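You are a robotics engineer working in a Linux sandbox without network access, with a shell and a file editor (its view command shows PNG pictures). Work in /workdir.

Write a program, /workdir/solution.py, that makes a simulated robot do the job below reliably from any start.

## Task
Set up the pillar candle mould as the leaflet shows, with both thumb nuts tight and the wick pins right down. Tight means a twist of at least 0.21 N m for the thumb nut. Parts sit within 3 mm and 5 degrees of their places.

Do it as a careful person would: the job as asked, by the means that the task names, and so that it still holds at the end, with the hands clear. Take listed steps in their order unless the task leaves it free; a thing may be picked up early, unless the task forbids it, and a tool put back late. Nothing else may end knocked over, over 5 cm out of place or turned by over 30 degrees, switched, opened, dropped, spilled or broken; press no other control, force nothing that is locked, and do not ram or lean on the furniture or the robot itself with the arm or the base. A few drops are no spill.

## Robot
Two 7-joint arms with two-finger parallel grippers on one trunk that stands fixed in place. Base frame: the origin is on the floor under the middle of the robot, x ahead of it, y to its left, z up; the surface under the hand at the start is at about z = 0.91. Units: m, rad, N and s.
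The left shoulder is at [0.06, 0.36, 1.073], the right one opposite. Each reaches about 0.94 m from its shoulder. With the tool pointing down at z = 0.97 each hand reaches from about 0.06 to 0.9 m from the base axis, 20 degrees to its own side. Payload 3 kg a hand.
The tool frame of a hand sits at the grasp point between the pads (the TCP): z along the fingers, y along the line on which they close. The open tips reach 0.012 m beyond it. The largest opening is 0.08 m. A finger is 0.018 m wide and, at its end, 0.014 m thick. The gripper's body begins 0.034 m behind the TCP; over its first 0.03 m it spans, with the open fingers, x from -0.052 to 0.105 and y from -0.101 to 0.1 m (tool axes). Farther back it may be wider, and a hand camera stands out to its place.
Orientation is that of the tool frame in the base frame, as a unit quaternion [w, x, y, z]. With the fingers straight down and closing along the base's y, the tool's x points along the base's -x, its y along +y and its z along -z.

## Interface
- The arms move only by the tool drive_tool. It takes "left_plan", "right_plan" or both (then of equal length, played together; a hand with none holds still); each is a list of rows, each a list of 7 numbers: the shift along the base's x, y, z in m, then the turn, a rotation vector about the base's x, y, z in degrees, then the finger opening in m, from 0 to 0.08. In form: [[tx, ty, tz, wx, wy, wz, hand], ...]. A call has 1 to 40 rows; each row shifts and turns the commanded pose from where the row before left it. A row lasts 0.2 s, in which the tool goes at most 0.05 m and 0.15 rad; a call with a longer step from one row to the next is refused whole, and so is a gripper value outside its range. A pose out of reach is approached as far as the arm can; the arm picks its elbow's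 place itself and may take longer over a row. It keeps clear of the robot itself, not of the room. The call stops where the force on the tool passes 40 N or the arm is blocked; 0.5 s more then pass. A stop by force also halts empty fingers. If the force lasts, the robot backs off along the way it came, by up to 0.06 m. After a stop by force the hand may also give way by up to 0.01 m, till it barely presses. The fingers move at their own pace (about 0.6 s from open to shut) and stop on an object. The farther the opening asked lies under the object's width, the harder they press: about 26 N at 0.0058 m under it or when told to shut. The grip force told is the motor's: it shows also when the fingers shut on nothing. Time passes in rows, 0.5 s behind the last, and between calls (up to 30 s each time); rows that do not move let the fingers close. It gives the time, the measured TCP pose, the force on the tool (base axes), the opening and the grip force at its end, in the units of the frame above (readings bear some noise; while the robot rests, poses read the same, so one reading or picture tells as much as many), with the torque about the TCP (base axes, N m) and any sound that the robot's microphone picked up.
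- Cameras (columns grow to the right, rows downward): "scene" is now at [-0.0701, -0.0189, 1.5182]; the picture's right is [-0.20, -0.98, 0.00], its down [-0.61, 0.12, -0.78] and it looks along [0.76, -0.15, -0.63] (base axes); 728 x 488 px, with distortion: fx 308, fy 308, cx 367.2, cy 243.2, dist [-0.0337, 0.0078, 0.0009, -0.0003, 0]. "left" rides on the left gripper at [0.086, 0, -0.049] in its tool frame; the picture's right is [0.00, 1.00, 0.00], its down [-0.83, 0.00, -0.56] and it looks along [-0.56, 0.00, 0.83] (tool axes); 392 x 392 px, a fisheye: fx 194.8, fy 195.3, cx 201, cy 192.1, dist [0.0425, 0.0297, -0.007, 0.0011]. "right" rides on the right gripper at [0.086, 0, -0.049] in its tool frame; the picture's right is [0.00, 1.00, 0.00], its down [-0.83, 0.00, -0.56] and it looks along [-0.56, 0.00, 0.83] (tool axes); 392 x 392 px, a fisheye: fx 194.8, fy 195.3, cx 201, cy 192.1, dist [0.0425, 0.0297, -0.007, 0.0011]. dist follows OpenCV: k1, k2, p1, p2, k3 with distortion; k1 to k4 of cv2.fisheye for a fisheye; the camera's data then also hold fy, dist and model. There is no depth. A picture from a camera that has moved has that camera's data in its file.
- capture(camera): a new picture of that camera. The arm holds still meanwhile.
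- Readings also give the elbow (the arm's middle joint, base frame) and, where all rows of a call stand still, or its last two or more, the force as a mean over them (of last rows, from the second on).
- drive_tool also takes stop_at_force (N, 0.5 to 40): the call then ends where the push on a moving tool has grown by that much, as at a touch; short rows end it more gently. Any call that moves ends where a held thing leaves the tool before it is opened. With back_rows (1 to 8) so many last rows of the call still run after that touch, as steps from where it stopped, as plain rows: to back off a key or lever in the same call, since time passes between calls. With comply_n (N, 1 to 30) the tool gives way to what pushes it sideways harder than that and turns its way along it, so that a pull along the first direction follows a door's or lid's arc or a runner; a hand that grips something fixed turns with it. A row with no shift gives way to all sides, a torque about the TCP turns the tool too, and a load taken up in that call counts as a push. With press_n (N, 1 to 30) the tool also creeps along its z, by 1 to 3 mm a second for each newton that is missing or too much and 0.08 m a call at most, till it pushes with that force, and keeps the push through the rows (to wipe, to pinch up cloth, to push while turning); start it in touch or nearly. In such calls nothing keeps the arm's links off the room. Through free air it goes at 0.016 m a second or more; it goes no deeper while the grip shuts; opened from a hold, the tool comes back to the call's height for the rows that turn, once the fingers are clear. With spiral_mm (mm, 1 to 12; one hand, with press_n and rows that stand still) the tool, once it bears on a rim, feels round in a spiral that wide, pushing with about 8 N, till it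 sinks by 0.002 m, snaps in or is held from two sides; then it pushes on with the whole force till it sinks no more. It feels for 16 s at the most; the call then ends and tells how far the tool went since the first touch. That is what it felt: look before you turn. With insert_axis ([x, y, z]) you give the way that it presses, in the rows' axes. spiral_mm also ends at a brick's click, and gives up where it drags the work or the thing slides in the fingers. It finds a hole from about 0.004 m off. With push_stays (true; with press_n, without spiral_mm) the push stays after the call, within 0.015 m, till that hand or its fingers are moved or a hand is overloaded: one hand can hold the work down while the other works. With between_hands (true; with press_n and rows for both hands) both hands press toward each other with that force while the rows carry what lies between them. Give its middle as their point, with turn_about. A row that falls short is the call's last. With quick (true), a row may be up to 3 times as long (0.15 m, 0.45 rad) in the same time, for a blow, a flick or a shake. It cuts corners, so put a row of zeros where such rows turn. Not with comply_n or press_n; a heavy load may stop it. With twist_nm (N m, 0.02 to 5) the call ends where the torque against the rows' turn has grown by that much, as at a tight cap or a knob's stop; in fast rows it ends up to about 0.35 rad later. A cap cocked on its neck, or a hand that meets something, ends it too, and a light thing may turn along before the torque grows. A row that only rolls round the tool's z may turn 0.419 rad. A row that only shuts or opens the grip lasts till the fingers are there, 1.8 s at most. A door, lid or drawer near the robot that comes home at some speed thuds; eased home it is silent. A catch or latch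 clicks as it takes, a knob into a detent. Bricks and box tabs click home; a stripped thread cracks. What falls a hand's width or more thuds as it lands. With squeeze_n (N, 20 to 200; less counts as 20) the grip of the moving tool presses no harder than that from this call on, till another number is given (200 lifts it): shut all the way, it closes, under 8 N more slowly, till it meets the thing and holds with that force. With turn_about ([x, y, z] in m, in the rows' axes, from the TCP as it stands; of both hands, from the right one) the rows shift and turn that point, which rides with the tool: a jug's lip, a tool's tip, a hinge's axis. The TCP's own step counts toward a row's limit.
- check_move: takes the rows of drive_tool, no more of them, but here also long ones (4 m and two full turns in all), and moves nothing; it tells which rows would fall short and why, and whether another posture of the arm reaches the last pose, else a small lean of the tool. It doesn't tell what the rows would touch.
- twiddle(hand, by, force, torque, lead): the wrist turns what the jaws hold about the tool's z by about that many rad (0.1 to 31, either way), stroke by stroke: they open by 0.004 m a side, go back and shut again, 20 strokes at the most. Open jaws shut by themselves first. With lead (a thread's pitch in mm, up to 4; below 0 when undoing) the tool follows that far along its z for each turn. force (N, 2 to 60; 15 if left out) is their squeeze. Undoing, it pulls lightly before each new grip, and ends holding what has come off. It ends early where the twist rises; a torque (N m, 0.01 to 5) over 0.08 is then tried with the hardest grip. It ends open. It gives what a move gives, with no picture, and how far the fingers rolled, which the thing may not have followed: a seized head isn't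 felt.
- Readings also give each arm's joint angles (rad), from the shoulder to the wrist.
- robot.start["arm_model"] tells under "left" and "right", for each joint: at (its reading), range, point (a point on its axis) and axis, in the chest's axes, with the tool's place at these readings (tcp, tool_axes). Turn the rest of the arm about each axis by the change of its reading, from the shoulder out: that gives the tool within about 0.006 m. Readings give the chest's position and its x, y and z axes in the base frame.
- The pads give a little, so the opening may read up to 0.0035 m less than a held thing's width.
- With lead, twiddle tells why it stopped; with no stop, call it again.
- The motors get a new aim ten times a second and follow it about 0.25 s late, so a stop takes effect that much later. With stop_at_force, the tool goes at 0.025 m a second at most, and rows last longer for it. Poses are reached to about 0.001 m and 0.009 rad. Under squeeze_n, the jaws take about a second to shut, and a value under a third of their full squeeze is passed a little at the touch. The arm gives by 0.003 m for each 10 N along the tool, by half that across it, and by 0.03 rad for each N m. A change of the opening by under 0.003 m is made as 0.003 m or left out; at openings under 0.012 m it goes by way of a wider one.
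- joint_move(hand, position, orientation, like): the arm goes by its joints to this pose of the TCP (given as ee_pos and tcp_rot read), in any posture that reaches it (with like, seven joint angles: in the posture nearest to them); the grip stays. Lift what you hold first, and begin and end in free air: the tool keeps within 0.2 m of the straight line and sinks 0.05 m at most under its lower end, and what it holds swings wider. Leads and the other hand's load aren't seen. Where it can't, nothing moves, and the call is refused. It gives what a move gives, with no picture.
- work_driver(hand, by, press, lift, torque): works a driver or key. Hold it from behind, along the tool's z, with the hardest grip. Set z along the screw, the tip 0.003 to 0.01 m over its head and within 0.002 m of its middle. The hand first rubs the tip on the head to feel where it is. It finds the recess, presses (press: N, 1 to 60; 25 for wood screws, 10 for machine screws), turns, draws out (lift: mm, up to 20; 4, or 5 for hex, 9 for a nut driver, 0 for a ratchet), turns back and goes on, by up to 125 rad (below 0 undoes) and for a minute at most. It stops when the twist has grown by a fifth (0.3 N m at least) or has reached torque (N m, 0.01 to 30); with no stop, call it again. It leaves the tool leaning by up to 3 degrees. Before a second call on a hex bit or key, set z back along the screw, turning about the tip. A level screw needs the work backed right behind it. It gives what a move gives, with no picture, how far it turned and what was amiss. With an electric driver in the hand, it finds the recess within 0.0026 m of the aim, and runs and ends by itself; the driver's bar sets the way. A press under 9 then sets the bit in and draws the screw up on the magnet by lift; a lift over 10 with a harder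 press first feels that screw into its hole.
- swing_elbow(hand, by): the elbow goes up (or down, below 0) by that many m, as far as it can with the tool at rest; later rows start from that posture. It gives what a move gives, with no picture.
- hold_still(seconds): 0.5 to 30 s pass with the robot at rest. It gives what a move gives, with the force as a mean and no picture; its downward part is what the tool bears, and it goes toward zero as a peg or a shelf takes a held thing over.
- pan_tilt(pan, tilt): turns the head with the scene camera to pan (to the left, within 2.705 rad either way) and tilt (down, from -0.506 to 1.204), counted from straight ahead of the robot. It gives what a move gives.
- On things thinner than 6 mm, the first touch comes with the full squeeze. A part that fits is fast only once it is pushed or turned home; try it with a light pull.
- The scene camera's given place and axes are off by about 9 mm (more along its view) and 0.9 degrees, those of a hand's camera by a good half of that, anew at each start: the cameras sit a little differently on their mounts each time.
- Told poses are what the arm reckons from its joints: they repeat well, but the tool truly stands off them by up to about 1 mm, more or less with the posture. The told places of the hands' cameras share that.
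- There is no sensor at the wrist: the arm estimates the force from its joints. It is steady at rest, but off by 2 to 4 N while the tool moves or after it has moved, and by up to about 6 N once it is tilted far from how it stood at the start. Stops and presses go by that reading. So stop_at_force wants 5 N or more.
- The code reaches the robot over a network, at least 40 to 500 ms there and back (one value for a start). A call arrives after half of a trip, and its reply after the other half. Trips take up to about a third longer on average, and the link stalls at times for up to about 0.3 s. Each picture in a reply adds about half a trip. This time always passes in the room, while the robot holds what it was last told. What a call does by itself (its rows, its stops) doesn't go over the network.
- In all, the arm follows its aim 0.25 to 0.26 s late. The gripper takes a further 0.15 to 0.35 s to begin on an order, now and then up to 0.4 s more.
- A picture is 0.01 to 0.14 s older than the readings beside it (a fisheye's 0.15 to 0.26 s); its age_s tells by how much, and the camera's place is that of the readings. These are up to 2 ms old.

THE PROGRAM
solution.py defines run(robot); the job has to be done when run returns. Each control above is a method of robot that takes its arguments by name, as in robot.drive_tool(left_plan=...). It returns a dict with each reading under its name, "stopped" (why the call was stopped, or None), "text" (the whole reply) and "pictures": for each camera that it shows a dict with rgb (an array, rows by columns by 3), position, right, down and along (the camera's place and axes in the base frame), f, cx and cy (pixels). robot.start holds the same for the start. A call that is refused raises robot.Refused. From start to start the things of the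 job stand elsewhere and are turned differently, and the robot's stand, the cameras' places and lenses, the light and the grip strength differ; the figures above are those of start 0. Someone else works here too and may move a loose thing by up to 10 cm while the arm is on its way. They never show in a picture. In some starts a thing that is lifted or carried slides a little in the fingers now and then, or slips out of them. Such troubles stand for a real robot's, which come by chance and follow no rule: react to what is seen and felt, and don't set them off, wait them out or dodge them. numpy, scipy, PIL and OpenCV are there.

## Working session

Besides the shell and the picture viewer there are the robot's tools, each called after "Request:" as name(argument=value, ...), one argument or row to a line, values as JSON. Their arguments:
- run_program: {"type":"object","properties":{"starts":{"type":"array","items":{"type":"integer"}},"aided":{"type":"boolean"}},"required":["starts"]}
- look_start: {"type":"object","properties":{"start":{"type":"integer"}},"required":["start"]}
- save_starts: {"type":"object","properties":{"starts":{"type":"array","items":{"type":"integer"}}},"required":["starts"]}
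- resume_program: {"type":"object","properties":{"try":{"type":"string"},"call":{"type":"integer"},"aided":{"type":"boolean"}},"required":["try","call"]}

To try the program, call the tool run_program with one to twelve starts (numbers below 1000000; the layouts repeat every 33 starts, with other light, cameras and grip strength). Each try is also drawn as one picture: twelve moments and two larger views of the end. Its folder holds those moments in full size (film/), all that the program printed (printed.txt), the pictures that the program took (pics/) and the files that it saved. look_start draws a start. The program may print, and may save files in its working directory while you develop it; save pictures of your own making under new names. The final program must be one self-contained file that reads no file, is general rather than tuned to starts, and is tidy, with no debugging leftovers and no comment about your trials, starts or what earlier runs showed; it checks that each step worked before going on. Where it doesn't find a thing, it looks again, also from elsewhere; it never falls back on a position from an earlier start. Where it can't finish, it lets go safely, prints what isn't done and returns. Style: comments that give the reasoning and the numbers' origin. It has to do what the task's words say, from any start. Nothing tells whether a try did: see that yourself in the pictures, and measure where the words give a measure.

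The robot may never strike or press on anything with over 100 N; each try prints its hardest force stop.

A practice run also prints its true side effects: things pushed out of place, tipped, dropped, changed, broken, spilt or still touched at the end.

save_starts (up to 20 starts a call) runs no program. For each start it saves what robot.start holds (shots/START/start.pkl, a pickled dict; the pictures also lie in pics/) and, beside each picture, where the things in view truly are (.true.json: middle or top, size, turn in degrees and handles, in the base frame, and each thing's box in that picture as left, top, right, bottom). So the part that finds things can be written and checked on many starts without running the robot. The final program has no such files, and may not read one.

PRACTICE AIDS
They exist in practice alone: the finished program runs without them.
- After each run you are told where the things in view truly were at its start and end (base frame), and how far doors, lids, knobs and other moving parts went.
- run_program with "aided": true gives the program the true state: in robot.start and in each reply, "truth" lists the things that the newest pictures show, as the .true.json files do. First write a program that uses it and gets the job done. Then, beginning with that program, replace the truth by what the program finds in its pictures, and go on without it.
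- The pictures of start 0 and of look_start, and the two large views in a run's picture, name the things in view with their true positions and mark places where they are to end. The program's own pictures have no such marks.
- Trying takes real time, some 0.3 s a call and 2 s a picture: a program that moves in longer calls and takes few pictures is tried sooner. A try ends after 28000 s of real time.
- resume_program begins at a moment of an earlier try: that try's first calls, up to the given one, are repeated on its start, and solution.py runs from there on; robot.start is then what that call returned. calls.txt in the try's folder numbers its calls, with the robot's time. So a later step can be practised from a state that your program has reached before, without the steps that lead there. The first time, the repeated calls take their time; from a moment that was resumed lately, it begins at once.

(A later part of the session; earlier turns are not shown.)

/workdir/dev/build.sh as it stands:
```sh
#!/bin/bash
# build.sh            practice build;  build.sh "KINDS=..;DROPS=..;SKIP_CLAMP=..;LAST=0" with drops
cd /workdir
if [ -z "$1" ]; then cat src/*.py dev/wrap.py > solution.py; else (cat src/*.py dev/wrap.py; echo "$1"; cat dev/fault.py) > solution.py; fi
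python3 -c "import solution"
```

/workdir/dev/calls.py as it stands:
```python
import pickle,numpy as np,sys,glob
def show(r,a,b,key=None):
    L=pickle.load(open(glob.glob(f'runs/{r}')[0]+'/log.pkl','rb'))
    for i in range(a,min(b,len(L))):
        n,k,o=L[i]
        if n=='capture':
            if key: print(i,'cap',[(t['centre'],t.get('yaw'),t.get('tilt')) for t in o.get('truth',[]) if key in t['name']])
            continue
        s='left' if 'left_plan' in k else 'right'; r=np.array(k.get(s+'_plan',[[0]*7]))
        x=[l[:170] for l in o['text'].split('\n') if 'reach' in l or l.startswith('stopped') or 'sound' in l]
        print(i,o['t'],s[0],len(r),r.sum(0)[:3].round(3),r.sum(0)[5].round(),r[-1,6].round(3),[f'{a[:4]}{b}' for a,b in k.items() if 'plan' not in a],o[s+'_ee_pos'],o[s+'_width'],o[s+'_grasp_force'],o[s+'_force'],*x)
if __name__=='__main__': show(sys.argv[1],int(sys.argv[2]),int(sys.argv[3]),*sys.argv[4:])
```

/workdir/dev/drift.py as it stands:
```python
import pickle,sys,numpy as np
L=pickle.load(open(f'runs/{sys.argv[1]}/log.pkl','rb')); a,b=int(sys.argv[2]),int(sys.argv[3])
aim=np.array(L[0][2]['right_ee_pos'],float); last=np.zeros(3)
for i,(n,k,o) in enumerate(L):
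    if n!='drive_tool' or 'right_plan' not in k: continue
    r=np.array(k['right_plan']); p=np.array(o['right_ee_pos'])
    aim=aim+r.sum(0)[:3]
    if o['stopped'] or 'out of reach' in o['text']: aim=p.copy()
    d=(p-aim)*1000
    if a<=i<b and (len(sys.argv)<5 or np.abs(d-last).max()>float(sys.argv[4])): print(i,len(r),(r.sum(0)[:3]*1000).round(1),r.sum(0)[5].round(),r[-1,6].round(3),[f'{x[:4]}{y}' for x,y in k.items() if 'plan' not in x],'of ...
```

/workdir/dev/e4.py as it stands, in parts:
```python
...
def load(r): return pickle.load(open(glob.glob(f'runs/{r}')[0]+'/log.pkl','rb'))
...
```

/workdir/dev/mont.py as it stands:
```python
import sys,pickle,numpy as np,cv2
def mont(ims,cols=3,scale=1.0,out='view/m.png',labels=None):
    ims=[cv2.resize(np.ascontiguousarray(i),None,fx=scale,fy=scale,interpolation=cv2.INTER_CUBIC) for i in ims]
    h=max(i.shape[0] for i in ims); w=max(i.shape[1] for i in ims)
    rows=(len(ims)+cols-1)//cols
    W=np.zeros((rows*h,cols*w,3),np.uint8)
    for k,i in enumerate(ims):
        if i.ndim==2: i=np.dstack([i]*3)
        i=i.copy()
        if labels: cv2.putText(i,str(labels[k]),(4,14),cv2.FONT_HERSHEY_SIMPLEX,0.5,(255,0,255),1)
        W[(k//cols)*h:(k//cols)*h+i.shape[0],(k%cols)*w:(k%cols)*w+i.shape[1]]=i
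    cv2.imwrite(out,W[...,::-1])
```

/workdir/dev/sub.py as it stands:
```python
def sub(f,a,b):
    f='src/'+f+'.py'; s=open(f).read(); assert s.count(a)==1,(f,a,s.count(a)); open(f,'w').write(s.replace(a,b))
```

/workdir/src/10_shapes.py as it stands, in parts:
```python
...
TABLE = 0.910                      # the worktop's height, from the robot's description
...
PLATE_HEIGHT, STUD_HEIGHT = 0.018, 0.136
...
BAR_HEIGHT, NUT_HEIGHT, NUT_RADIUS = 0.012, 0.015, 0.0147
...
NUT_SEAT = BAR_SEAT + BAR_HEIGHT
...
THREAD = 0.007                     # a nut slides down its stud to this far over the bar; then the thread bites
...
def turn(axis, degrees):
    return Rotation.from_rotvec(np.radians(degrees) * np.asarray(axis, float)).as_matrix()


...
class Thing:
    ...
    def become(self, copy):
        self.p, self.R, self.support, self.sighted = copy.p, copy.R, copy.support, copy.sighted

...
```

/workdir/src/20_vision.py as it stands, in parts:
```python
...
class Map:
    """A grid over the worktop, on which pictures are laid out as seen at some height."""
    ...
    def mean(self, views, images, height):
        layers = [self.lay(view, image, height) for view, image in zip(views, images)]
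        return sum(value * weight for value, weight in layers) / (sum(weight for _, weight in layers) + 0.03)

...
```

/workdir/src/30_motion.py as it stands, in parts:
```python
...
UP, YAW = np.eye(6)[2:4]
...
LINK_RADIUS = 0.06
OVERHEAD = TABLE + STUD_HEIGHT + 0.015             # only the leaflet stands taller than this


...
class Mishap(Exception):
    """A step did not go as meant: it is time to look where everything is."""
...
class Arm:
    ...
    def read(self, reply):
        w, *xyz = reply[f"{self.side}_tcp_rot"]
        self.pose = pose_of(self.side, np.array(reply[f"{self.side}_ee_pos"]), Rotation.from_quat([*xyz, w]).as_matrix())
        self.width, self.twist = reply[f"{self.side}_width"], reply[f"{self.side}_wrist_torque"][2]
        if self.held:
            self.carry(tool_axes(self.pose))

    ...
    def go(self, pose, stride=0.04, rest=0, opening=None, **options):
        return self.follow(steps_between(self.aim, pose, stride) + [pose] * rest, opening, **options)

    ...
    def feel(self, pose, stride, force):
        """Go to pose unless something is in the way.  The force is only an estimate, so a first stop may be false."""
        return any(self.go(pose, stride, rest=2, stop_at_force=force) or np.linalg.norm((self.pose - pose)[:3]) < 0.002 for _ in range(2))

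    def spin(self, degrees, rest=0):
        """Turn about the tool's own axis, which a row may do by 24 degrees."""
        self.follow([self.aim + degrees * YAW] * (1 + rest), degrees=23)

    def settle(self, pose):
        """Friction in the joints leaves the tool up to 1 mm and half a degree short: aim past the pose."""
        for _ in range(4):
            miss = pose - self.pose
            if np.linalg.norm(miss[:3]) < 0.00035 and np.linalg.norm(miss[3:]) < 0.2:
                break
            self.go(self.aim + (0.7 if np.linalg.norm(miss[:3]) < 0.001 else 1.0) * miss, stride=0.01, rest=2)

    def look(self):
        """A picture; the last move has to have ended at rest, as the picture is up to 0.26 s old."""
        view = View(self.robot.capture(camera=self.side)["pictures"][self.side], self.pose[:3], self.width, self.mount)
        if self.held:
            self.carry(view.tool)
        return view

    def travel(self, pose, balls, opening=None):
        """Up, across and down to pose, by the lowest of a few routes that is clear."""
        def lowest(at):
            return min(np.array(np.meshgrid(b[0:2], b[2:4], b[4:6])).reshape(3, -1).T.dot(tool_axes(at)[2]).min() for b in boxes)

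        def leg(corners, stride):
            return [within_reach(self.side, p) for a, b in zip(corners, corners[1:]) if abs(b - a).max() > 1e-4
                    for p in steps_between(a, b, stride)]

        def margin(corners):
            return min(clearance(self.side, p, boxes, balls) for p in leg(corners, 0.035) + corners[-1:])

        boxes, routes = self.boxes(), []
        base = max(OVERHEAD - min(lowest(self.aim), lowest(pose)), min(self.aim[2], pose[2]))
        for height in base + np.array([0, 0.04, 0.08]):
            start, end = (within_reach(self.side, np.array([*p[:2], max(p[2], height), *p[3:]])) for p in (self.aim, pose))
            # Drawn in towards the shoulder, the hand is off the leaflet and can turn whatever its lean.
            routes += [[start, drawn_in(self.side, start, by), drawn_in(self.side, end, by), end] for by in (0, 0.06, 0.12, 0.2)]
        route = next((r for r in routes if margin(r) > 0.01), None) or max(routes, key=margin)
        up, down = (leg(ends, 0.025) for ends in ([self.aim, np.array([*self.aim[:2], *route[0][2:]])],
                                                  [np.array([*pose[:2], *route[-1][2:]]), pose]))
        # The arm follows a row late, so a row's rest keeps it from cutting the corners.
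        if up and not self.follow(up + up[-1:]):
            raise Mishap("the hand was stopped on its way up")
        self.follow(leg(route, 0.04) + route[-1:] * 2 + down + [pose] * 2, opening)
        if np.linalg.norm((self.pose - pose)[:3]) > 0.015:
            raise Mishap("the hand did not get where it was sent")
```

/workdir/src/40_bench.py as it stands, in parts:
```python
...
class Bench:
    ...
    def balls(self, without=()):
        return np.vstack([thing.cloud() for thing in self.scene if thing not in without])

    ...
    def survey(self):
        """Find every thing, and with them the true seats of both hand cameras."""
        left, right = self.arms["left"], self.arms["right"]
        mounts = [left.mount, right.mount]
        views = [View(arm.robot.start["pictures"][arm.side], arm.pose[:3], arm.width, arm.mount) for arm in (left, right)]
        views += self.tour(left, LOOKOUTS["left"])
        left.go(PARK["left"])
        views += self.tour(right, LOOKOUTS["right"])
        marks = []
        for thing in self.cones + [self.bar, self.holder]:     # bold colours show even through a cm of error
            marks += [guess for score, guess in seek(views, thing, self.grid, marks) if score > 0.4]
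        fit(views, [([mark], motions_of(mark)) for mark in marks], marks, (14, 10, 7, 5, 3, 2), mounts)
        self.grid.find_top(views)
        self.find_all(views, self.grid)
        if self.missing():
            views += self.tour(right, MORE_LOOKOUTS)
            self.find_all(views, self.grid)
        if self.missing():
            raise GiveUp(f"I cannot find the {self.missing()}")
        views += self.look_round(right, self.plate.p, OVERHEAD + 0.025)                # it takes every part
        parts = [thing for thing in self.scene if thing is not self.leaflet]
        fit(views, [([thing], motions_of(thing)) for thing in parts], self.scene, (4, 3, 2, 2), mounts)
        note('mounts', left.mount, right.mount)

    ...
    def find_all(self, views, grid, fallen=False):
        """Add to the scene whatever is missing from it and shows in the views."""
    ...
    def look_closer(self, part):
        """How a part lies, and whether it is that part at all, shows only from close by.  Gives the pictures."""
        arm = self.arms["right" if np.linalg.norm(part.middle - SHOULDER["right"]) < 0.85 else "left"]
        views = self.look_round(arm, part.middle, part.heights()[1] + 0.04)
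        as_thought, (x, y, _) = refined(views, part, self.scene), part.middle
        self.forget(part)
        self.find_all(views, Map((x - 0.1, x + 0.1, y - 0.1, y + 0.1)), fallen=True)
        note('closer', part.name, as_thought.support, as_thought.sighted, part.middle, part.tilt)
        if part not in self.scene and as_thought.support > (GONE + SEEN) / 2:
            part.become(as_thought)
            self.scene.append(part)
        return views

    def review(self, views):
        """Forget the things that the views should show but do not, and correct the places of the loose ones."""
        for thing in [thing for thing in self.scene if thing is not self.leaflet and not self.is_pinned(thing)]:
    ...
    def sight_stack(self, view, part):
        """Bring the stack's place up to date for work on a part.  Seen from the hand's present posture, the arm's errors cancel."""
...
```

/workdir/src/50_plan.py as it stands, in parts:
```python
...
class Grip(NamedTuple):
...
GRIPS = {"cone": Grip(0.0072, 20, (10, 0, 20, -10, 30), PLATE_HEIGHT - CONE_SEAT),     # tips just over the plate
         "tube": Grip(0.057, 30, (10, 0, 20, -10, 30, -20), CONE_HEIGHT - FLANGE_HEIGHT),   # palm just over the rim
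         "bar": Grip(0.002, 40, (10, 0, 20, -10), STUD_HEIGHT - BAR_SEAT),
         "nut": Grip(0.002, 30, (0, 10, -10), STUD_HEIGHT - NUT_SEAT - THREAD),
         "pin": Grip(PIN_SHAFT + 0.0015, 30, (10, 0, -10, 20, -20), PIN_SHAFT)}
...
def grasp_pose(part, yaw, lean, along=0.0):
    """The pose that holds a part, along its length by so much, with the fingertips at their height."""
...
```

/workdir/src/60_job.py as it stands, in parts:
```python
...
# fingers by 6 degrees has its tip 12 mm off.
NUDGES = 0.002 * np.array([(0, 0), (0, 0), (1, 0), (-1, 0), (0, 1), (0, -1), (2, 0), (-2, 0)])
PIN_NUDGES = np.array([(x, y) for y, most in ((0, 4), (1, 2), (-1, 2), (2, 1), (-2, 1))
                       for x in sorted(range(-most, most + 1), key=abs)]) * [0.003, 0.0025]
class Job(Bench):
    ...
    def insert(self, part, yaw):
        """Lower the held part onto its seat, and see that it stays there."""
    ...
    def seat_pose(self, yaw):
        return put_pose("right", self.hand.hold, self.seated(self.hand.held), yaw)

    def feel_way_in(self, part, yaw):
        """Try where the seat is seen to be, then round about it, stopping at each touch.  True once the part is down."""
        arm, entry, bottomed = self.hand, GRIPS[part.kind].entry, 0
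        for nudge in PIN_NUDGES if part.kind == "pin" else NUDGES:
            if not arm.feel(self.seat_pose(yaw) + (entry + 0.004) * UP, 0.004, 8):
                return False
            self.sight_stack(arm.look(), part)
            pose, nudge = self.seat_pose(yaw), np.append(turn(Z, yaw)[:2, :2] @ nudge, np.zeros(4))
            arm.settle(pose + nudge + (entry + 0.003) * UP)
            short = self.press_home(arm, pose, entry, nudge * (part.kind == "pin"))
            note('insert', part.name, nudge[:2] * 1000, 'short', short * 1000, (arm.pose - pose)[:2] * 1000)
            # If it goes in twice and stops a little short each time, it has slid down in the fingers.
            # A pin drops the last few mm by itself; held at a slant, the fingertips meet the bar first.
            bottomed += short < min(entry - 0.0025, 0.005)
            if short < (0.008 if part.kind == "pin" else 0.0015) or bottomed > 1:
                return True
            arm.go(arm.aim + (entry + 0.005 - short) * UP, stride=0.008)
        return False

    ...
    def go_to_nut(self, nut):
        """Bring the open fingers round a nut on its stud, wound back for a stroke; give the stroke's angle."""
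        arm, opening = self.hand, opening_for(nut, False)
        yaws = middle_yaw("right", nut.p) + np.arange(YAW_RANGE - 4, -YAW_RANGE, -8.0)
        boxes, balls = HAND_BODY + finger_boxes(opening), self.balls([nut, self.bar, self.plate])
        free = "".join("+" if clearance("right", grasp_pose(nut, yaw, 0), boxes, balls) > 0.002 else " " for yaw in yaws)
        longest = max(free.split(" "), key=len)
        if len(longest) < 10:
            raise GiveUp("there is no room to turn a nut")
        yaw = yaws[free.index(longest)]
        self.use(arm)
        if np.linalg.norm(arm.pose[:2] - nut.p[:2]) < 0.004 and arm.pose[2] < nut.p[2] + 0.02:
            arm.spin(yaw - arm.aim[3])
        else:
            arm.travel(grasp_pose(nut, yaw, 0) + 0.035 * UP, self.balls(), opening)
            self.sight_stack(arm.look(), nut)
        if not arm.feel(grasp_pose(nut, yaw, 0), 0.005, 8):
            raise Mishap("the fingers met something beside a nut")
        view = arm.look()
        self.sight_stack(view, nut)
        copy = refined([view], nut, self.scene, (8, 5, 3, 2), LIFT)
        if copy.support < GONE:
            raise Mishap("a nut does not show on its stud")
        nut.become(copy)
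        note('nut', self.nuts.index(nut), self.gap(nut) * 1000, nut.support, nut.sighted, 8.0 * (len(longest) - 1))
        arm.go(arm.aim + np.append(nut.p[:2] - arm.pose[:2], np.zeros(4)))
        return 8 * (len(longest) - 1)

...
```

```bash
cd /workdir && cat > dev/drift2.py <<'EOF'
import pickle,sys,numpy as np,glob,collections
texts=collections.Counter()
for run in sorted(glob.glob('runs/030_*')):
    L=pickle.load(open(f'{run}/log.pkl','rb'))
    out=[]
    for model in (0,1):
        aim=np.array(L[0][2]['right_ee_pos'],float); offs=[]
        for i,(n,k,o) in enumerate(L):
            if n!='drive_tool' or 'right_plan' not in k: continue
            r=np.array(k['right_plan']); p=np.array(o['right_ee_pos']); a=aim
            aim=aim+r.sum(0)[:3]
            if o['stopped'] or 'out of reach' in o['text']:
                if model: texts[str(o['stopped']).split('):')[-1]]+=1
                if model and "row's line" in str(o['stopped']) and np.linalg.norm(aim-a)>1e-4:
                    u=(aim-a)/np.linalg.norm(aim-a); aim=a+u*((p-a)@u)
                else: aim=p.copy()
            elif len(r)>8 and len(k)==1 and np.abs(r[:,:3]).sum()>0.05: offs.append((p-aim)*1000)
        offs=np.array(offs); out.append(f'{offs.mean(0).round(1)} rms {np.sqrt((offs**2).mean(0)).round(1)} max {np.abs(offs).max(0).round(1)}')
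    print(run[-3:],*out,sep=' | ')
for t,c in texts.items(): print(c,t)
EOF
python3 dev/drift2.py; python3 dev/drift.py 030_start208 150 450 0.9
```

```text
200 | [ 0.9  0.4 -1.3] rms [1.5 1.2 1.7] max [3.1 3.  3.8] | [ 1.7 -0.  -1.3] rms [2.2 1.4 1.7] max [4.9 3.  3.8]
201 | [-0.1 -0.6  0.5] rms [1.1 0.9 1. ] max [2.7 2.2 2.1] | [-1.4 -1.2  0.5] rms [1.8 1.5 1. ] max [3.  3.2 2.1]
202 | [-0.2 -0.5 -0.6] rms [0.9 1.  1.6] max [2.1 2.4 3.3] | [ 2.3 -0.4 -0.6] rms [2.7 1.  1.6] max [4.9 2.5 3.3]
203 | [-0.1 -0.3 -1.7] rms [1.4 0.8 2. ] max [3.1 1.7 3.6] | [ 2.2 -0.6 -1.7] rms [2.4 1.5 2. ] max [3.9 3.  3.6]
204 | [ 0.9  0.8 -0.4] rms [1.2 1.7 1. ] max [3.  3.9 2.9] | [ 1.8  3.6 -0.5] rms [2.  4.1 1. ] max [3.  7.2 2.9]
205 | [ 0.3 -0.1 -0.8] rms [0.6 0.7 1.2] max [1.7 1.6 3.2] | [ 0.1  0.7 -0.8] rms [0.6 1.6 1.2] max [1.7 3.4 3.2]
206 | [-0.2  0.3 -0.5] rms [1.2 0.8 0.8] max [3.  1.9 1.6] | [ 0.7  2.  -0.5] rms [1.3 2.3 0.8] max [2.1 5.1 1.6]
207 | [ 0.  -0.1 -2. ] rms [0.6 0.9 2.8] max [1.4 2.3 5.3] | [ 0.4 -0.1 -2. ] rms [0.8 0.9 2.8] max [2.1 2.3 5.3]
208 | [ 2.2 -0.3 -1.5] rms [2.8 1.1 1.7] max [4.4 2.4 3.2] | [ 3.6 -0.4 -1.5] rms [3.7 1.  1.7] max [5.  2.4 3.2]
209 | [ 0.6  0.5 -0.7] rms [1.  0.9 1.2] max [2.9 2.3 2.6] | [ 1.1  2.1 -0.7] rms [1.8 2.5 1.2] max [4.  5.  2.6]
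210 | [-0.8 -0.2 -0.3] rms [1.2 0.6 1. ] max [2.4 1.4 2.2] | [-1.  -0.8 -0.3] rms [1.6 1.  1. ] max [3.5 2.  2.2]
71  the force on the tool changed by as much as was asked; the commanded pose now lies on the row's line, as far along as the tool got
1  the held thing left the tool; the commanded pose is now the measured one
1  the force on the tool passed its limit at 40 N (the readings are from after the stop); the commanded pose is now the measured one
151 3 [-9.4 -8.  44.9] 0.0 0.08 [] off [ 3.5 -0.1 -0.3] [0.4, -0.1, -1.4] 
157 3 [-4.4  0.1  1.1] -0.0 0.071 [] off [ 4.1 -0.9 -1.5] [-0.7, 0.0, -0.1] 
170 3 [-0.4 -0.1 -0.1] -0.0 0.0 [] off [ 3.9  0.1 -1.4] [0.4, -1.4, -0.8] 
174 5 [ 0.   0.  -5.7] 0.0 0.0 ['stop6'] off [ 4.4 -0.3  0.1] [-0.2, -0.8, 3.4] 
175 3 [0. 0. 0.] 0.0 0.06 [] off [ 4.1 -0.3 -1.5] [-0.2, -0.2, 0.5] 
182 10 [  0.    0.  -39.6] 0.0 0.078 ['stop8'] off [ 4.  -1.1 -2.4] [-0.5, 0.2, 1.2] 
198 3 [-0.3  0.2 -0.1] 0.0 0.0 [] off [ 4.9 -1.7 -2.6] [-1.0, -1.3, -1.0] 
201 6 [ 0.  0. -6.] 0.0 0.0 ['stop6'] off [ 5.  -0.8 -0.5] [-0.6, -1.3, 3.2] 
202 3 [0. 0. 0.] 0.0 0.067 [] off [ 4.9 -0.9 -2.1] [-0.6, -0.4, -0.2] 
216 8 [  0.    0.  169.9] 0.0 0.0 [] off [ 3.9 -1.6 -2.2] [-1.1, -1.5, -1.5] 
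219 7 [ -0.8   0.1 -16. ] 0.0 0.0 ['stop8'] off [ 4.4 -0.6 -2.2] [0.0, -0.7, -0.5] 
223 3 [-0.   0.2  0.1] -0.0 0.0 [] off [ 4.8 -1.6 -1.5] [0.1, -1.8, -1.8] 
227 8 [ 0.   0.  -9.5] 0.0 0.0 ['stop6'] off [ 4.8 -1.4 -0.6] [-1.1, -2.2, 3.1] 
229 6 [ 0.  0. 45.] 0.0 0.031 [] off [ 4.1 -1.4 -3.1] [-0.4, -1.5, -0.8] 
233 1 [0.6 0.8 0. ] 0.0 0.051 [] off [ 4.1 -1.3 -2.1] [-0.6, -1.6, 0.2] 
242 7 [  0.    0.  128.6] 0.0 0.0 [] off [ 4.5 -1.4 -3. ] [0.6, -1.0, -0.4] 
252 6 [ 0.   0.  -6.1] 0.0 0.0 ['stop6'] off [ 4.3 -0.7 -0.6] [1.3, 1.9, 3.7] 
254 6 [ 0.  0. 45.] 0.0 0.04 [] off [ 4.2 -1.1 -2.7] [-0.2, -1.4, -0.5] 
256 21 [-111.2 -426.5 -140.1] -40.0 0.051 [] off [ 4.1 -0.8 -1.7] [-0.7, 0.7, 1.3] 
278 6 [ 0.   0.  -6.8] 0.0 0.0 ['stop6'] off [0. 0. 0.] [-0.6, 0.4, 1.7] STOP
282 27 [ -1.8 211.1 -10.5] 166.0 0.04 [] off [-0.3  0.6 -1.5] [-0.7, -2.2, 0.6] 
286 1 [-0.6 -0.6  0. ] 0.0 0.04 [] off [-0.3  1.5 -1. ] [-0.1, -0.7, -1.0] 
291 13 [0. 0. 0.] 296.0 0.04 [] off [ 0.3  0.5 -2.3] [0.3, -1.1, 0.6] 
296 1 [ 0.   0.  -0.5] 0.0 0.0 [] off [-0.1  0.3 -1.3] [0.1, -0.4, 0.1] 
297 13 [0. 0. 0.] -296.0 0.0 [] off [-0.4  0.3 -2.4] [-2.0, -3.1, -0.3] 
299 13 [0. 0. 0.] 296.0 0.04 [] off [-0.3  0.6 -0.9] [-0.1, -0.4, 1.1] 
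313 13 [0. 0. 0.] -296.0 0.0 [] off [-0.3  0.9 -2. ] [-0.4, -0.9, 1.3] 
316 3 [ 0.2  0.8 -0.6] 0.0 0.04 ['stop8'] off [-0.3  0.8 -0.9] [-0.7, -0.8, -0.3] 
329 13 [0. 0. 0.] -296.0 0.0 [] off [ 0.2  0.8 -1.9] [-0.8, -1.3, 0.6] 
350 1 [ 0.   0.  -0.5] 0.0 0.0 [] off [-0.   0.6 -1. ] [-0.6, -0.4, -0.6] 
351 13 [0. 0. 0.] -296.0 0.0 [] off [-0.4  0.5 -2. ] [-0.8, -0.2, 0.1] 
358 1 [ 0.   0.  -0.5] 0.0 0.0 [] off [ 0.   0.5 -0.8] [-0.7, 0.0, 3.1] 
368 3 [0. 0. 0.] 0.0 0.04 [] off [-0.8  0.7 -1.7] [-0.6, -0.6, 0.2] 
374 1 [ 0.   0.  -0.5] 0.0 0.0 [] off [-0.3  0.7 -0.7] [-1.3, -0.4, 2.2] 
375 13 [0. 0. 0.] -296.0 0.0 [] off [-0.6  0.2 -1.7] [-1.3, -2.8, 0.1] 
376 3 [0. 0. 0.] 0.0 0.04 [] off [-0.2  1.2 -1.5] [-1.1, -0.9, 0.4] 
430 40 [ -0.9 213.    5.1] 266.0 0.04 [] off [ 1.   0.3 -2.9] [-1.1, -1.3, 0.1] 
434 1 [-0.6 -0.5  0. ] 0.0 0.04 [] off [ 0.1  0.4 -2.7] [0.1, -1.7, 3.6] 
435 2 [0. 0. 0.] -8.0 0.04 [] off [ 1.2  0.1 -2.3] [0.4, -0.6, 3.1] 
436 3 [0. 0. 0.] 0.0 0.0 ['sque20'] off [-0.   0.6 -2.6] [-3.4, -0.7, 3.2] 
440 2 [0. 0. 0.] -20.0 0.0 [] off [ 0.6  1.7 -2.8] [2.9, 3.6, 1.3] 
445 3 [0. 0. 0.] 0.0 0.04 [] off [ 1.8  3.  -3.2] [-0.5, -0.4, 0.4] 
446 8 [0. 0. 0.] 168.0 0.04 [] off [-0.2 -1.1 -2.7] [-3.8, -3.3, 3.1] 
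449 3 [ 0.   0.  32.1] 0.0 0.04 [] off [ 0.9  0.1 -3.1] [-1.2, 0.4, -0.6] 
```

```bash
cd /workdir && grep -n "hold \|held " runs/030_start202/notes.txt | sed -n 15,24p; python3 - <<'EOF'
import pickle,sys,re
sys.path.insert(0,'dev')
from mont import mont
ims=[];lab=[]
def ids(r,key):
    return [int(l.split()[1][1:]) for l in open(f'runs/{r}/notes.txt') if re.search(key,l)]
for r,ii in (('030_start202',None),('030_start204',(166,170))):
    log=pickle.load(open(f'runs/{r}/log.pkl','rb'))
    if ii is None:
        h=ids(r,' hold '); ii=[max(k for k in h if k<272),272,370,374]
    for i in ii:
        p=log[i][2]['pictures']['right']; ims.append(p['rgb'][150:350,100:300]); lab.append(f'{r[-3:]} {i}')
mont(ims,3,2.0,labels=lab)
EOF
python3 dev/calls.py 030_start204 165 178
```

```text
90: 450.2 #247 held bar [-0.0264,-0.0087,0.] 0.8356 73 0.02
99: 483.9 #268 hold [0.0603,0.3622,14.0001] 1 33
100: 490.5 #272 held nut [2.9475,0.0431,-0.] 0.6667 33 0.0285
141: 636.9 #370 hold [-0.3808,0.276,13.898] 1 32
142: 643.6 #374 held nut [2.8928,-1.0213,-0.] 0.9394 33 0.0285
167: 714.5 #417 hold [3.1683,0.6965,14.367] 0.7778 36
168: 721.3 #421 held nut [0.2202,0.423,0.] 1 37 0.0292
249:1164.3 #718 hold [-19.7374,0.0566,114.1068] 0.6 9
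250:1172.8 #722 held pin [-0.5258,-0.2663,0.] 0.6 9 0.0129
259:1210.7 #745 hold [-20.3598,-0.2277,113.9967] 0.7333 11
165 296.5 r 3 [0. 0. 0.] 0.0 0.0 ['sque30'] [0.5699, 0.1018, 0.9803] 0.0478 33.1 [0.2, -0.9, 0.5]
167 297.7 r 2 [0.   0.   0.02] 0.0 0.0 [] [0.5705, 0.1023, 1.0006] 0.0473 30.7 [0.1, -0.5, 2.4]
168 299.7 r 7 [0.    0.    0.136] 0.0 0.0 [] [0.5696, 0.1023, 1.1371] 0.0473 30.9 [1.1, -0.8, 0.2]
169 303.7 r 17 [ 0.087 -0.289 -0.103] -26.0 0.0 [] [0.6565, -0.1863, 1.0356] 0.0473 30.7 [-0.3, -0.7, 4.8]
171 305.2 r 7 [-0.001  0.001 -0.016] 0.0 0.0 ['stop8'] [0.6569, -0.1857, 1.0343] 0.0473 30.4 [0.8, -1.8, 0.3] stopped in row 3 (right hand): the force on the tool changed by as much as was asked; the commanded pose now lies on the row's line, as far along as the tool got
172 306.9 r 6 [-0.004 -0.003 -0.014] -0.0 0.0 ['stop8'] [0.653, -0.1893, 1.0259] 0.0473 30.3 [0.2, -1.9, 1.3] stopped in row 5 (right hand): the force on the tool changed by as much as was asked; the commanded pose now lies on the row's line, as far along as the tool got
173 308.7 r 6 [0.    0.    0.114] 0.0 0.0 [] [0.6529, -0.1887, 1.1392] 0.0473 30.8 [-0.1, -1.7, 1.4]
174 312.9 r 18 [-0.083  0.291 -0.129] 26.0 0.0 [] [0.5705, 0.1023, 1.0101] 0.0473 31.5 [0.3, -2.4, 0.5]
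175 314.5 r 7 [ 0.     0.    -0.022] 0.0 0.0 ['stop7'] [0.5697, 0.1028, 0.9998] 0.0473 30.3 [0.9, -0.4, 0.9] stopped in row 5 (right hand): the force on the tool changed by as much as was asked; the commanded pose now lies on the row's line, as far along as the tool got
176 315.6 r 5 [ 0.    -0.001 -0.011] -0.0 0.0 ['stop7'] [0.5701, 0.103, 0.9997] 0.0473 30.8 [0.6, -0.8, 1.7] stopped in row 3 (right hand): the force on the tool changed by as much as was asked; the commanded pose now lies on the row's line, as far along as the tool got
177 317.2 r 3 [0. 0. 0.] 0.0 0.06 [] [0.5701, 0.103, 0.9998] 0.0603 0.0 [0.6, -0.7, 1.4]
```

View /workdir/view/m.png

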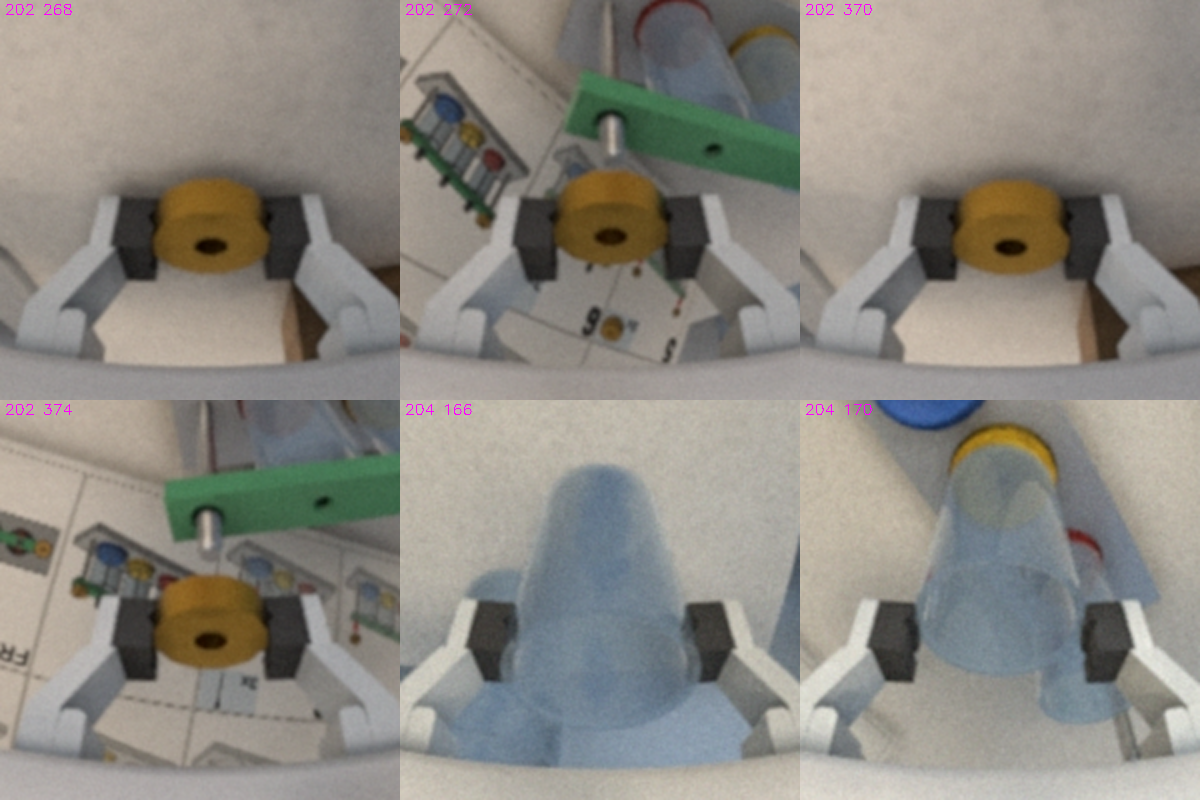

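```bash
cd /workdir && for s in 201 203 209; do echo == $s; grep " wind . 45" runs/030_start$s/notes.txt | cut -c1-260; done; python3 - <<'EOF'
import pickle,glob
for r in sorted(glob.glob('runs/030_*')):
    L=pickle.load(open(r+'/log.pkl','rb'))
    print(r[-3:],max(o.get('right_grasp_force',0) for n,k,o in L),end='; ')
EOF
```

```text
== 201
 929.8 #540 wind 0 45 24 0/14 -5/14 -3/14 -12/11 8/8 33/8 21/14 16/14 7/14 1/14 7/11 -10/8 22/8 23/11 21/14
 954.7 #559 wind 1 45 8 0/8 24/11 31/14 22/14 2/14 7/14 -6/11 9/8 35/8 22/14 22/14
== 203
 956.3 #529 wind 0 45 4 0/6 23/11 25/14 13/14 20/14 6/14 7/11 6/6 35/9 22/11
 988.9 #552 wind 1 45 24 0/14 17/14 15/11 18/9 36/9 38/11 25/14 17/14 16/14 17/14 4/9 34/6 50/11 33/14 21/14
== 209
 752.0 #490 wind 0 45 20 0/12 21/12 6/8 39/8 49/8 29/12 27/12 16/12 16/12 1/8 2/8 51/8 34/12 37/12
 774.0 #509 wind 1 45 8 0/12 14/12 5/16 6/12 3/12 -2/8 28/8 18/12 9/12 11/16 9/12
 799.5 #531 wind 0 45 20 0/12 9/12 0/8 37/8 28/8 29/12 18/12 10/16 15/12 5/12 3/8 55/8 23/12 24/12
 822.5 #551 wind 1 45 8 0/12 12/12 7/16 7/12 1/12 -19/8 25/8 26/8 10/12 17/16 12/12
200 31.7; 201 23.9; 202 36.8; 203 24.5; 204 33.7; 205 32.1; 206 43.6; 207 35.7; 208 43.8; 209 28.7; 210 40.7; 
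```

```bash
cd /workdir && cp -r src bak/src_030 && cat > /tmp/ed.py <<'EOF'
exec(open('dev/sub.py').read())
sub('30_motion', '''OVERHEAD = TABLE + STUD_HEIGHT + 0.015             # only the leaflet stands taller than this
''', '''OVERHEAD = TABLE + STUD_HEIGHT + 0.025             # over all but the leaflet, even if a tube slides down to its rim
''')
sub('30_motion', '''            raise Mishap("the hand did not get where it was sent")
''', '''            raise Mishap("the hand did not get where it was sent")
        self.aim = self.pose                       # rows are steps, so their sum drifts off the true pose by some mm
''')
sub('40_bench', 'OVERHEAD + 0.025)   ', 'OVERHEAD + 0.015)   ')
sub('40_bench', '''        self.find_all(views, Map((x - 0.1, x + 0.1, y - 0.1, y + 0.1)), fallen=True)
''', '''        self.find_all(views, Map((x - 0.15, x + 0.15, y - 0.15, y + 0.15)), fallen=True)
''')
sub('40_bench', '''            part.become(as_thought)
            self.scene.append(part)
        return views
''', '''            part.become(as_thought)
            self.scene.append(part)
        elif part in self.scene and part not in self.stack:
            part.become(min(part, as_thought, key=doubt))
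        return views
''')
sub('50_plan', '"nut": Grip(0.002, 30, (0, 10, -10), STUD_HEIGHT - NUT_SEAT - THREAD),', '"nut": Grip(0.0035, 30, (0, 10, -10), STUD_HEIGHT - NUT_SEAT - THREAD),           # tips clear of the bar')
sub('60_job', '''        if np.linalg.norm(arm.pose[:2] - nut.p[:2]) < 0.004 and arm.pose[2] < nut.p[2] + 0.02:
            arm.spin(yaw - arm.aim[3])
''', '''        if np.linalg.norm(arm.pose[:2] - nut.p[:2]) < 0.006 and arm.pose[2] < nut.p[2] + 0.02:
            # Wind back over the nut, not round it: a fingertip that caught the bar would tip the mould.
            arm.go(arm.aim + NUT_HEIGHT * UP, rest=1)
            arm.spin(yaw - arm.aim[3])
            arm.aim = arm.pose
''')
sub('60_job', '''        arm.go(arm.aim + np.append(nut.p[:2] - arm.pose[:2], np.zeros(4)))
''', '''        arm.settle(grasp_pose(nut, yaw, 0))
''')
sub('60_job', '''NUDGES = 0.002 * np.array([(0, 0), (0, 0), (1, 0), (-1, 0), (0, 1), (0, -1), (2, 0), (-2, 0)])
''', '''NUDGES = 0.002 * np.array([(0, 0), (1, 0), (-1, 0), (0, 0), (0, 1), (0, -1), (2, 0), (-2, 0)])
''')
sub('60_job', '''        arm, entry, bottomed = self.hand, GRIPS[part.kind].entry, 0
        for nudge in PIN_NUDGES if part.kind == "pin" else NUDGES:
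            if not arm.feel(self.seat_pose(yaw) + (entry + 0.004) * UP, 0.004, 8):
                return False
            self.sight_stack(arm.look(), part)
            pose, nudge = self.seat_pose(yaw), np.append(turn(Z, yaw)[:2, :2] @ nudge, np.zeros(4))
''', '''        arm, entry, bottomed = self.hand, GRIPS[part.kind].entry, 0
        nudges = list(PIN_NUDGES if part.kind == "pin" else NUDGES)
        while nudges:
            if not arm.feel(self.seat_pose(yaw) + (entry + 0.004) * UP, 0.004, 8):
                return False
            self.sight_stack(arm.look(), part)
            pose, nudge = self.seat_pose(yaw), np.append(turn(Z, yaw)[:2, :2] @ nudges[0], np.zeros(4))
''')
sub('60_job', '''            bottomed += short < min(entry - 0.0025, 0.005)
''', '''            if short < min(entry - 0.0025, 0.005):
                bottomed += 1
            else:
                nudges.pop(0)
''')
EOF
python3 /tmp/ed.py && dev/build.sh && sed -n '/def feel_way_in/,/return False$/p;' src/60_job.py | head -5; grep -n "def insert" -A12 src/60_job.py
```

```text
    def feel_way_in(self, part, yaw):
        """Try where the seat is seen to be, then round about it, stopping at each touch.  True once the part is down."""
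        arm, entry, bottomed = self.hand, GRIPS[part.kind].entry, 0
        nudges = list(PIN_NUDGES if part.kind == "pin" else NUDGES)
        while nudges:
199:    def insert(self, part, yaw):
200-        """Lower the held part onto its seat, and see that it stays there."""
201-        arm = self.hand
202-        arm.travel(within_reach("right", self.seat_pose(yaw) + (GRIPS[part.kind].entry + 0.02) * UP), self.balls([part]))
203-        view = arm.look()
204-        self.check_hold(arm, view)
205-        self.sight_stack(view, part)
206-        if not self.feel_way_in(part, yaw):
207-            part.failed.append(self.seat_pose(yaw))
208-            raise Mishap(f"the {part.name} does not go in")
209-        self.let_go(arm, 0.045)
210-        self.add_to_stack(part)
211-        view = arm.look()
```

```bash
cd /workdir && cat > /tmp/ed.py <<'EOF'
exec(open('dev/sub.py').read())
sub('60_job', '''            arm.spin(yaw - arm.aim[3])
            arm.aim = arm.pose
''', '''            arm.spin(yaw - arm.aim[3])
''')
sub('60_job', '''        arm.settle(grasp_pose(nut, yaw, 0))
''', '''        arm.go(arm.aim + (grasp_pose(nut, yaw, 0) - arm.pose) * [1, 1, 1, 0, 0, 0])
''')
sub('60_job', '(GRIPS[part.kind].entry + 0.02) * UP), self.balls([part]))', '(GRIPS[part.kind].entry + 0.025) * UP), self.balls([part]))')
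EOF
python3 /tmp/ed.py && dev/build.sh && export OMP_NUM_THREADS=1 && head -30 dev/p2.py
```

```text
import sys; A=sys.argv[1:]; sys.argv=sys.argv[:1]
exec(open('dev/e1.py').read()); exec(open('src/50_plan.py').read()); exec(open('src/60_job.py').read())
import json,os
t=open('dev/p1.py').read(); exec(t[t.index('def layout'):t.index('for n in map')].replace(" and n!=9",""))
class R0: start=pickle.load(open('shots/0/start.pkl','rb'))
class Dry(Job):
    def survey(s):
        S=layout(s.n)
        if not any(t.kind=='holder' for t in S): S.append(Thing('holder',None,np.mean([t.p for t in S if t.kind=='pin'],0)-0.006*Z,turn(Z,90)))
        for t in S:
            m=next((x for x in s.order+[s.plate,s.holder] if x.kind==t.kind and x.size==t.size and x not in s.scene),None)
            if m: m.p,m.R=t.p,t.R
            if t.kind=="leaflet": s.leaflet=t
            if m or t.kind=="leaflet": s.scene.append(m or t)
        for p in s.pins: p.R=s.holder.R@turn(Z,90)
        s.grid.top=((s.grid.xy[...,0]>0.47)&(s.grid.xy[...,1]<0.2)).astype(np.uint8); s.out=[]
        s.miss=[p.name for p in s.order if p not in s.scene]
    def take(s,part,g): s.arms[g.side].held=part; s.arms[g.side].hold=g.hold; s.g=g
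    def set_down(s,arm,place,yaw):
        p=arm.held; s.out.append(f'[{p.name} {s.g.side[0]}{s.g.pose[4]:.0f} {s.g.room*1000:.0f} {p.p[:2].round(2)}->{place.p[:2].round(2)}'+(f' t{p.tilt:.0f}->{place.tilt:.0f}' if p.tilt>5 else '')+']')
        if not stands(place): place=place.resting(turn(Z,heading(place.R[:,2])+90)@turn(X,87.2 if p.kind=='pin' else 0 if place.tilt<40 or (p.kind=='tube' and place.tilt>150) else 90 if place.tilt<140 else 180))
        p.become(place); arm.held=None
    def insert(s,part,yaw):
        put=best_put('right',s.g.hold,s.seated(part),s.balls([part]),0.01)
        s.add_to_stack(part); s.hand.held=None
        if s.g.room<0.004 or put.room<0.001 or s.g.pose[4] not in(0,10): s.out.append(f'{part.kind}{s.g.pose[4]:.0f}:{s.g.room*1000:.0f}/{put.room*1000:.0f}')
    def clamp(s):
        s.twists=[1,1]
        for n in s.nuts:
            n.p=n.p-THREAD*Z; yaws=middle_yaw("right",n.p)+np.arange(148,-152,-8.); b=s.balls([n,s.bar,s.plate])
```

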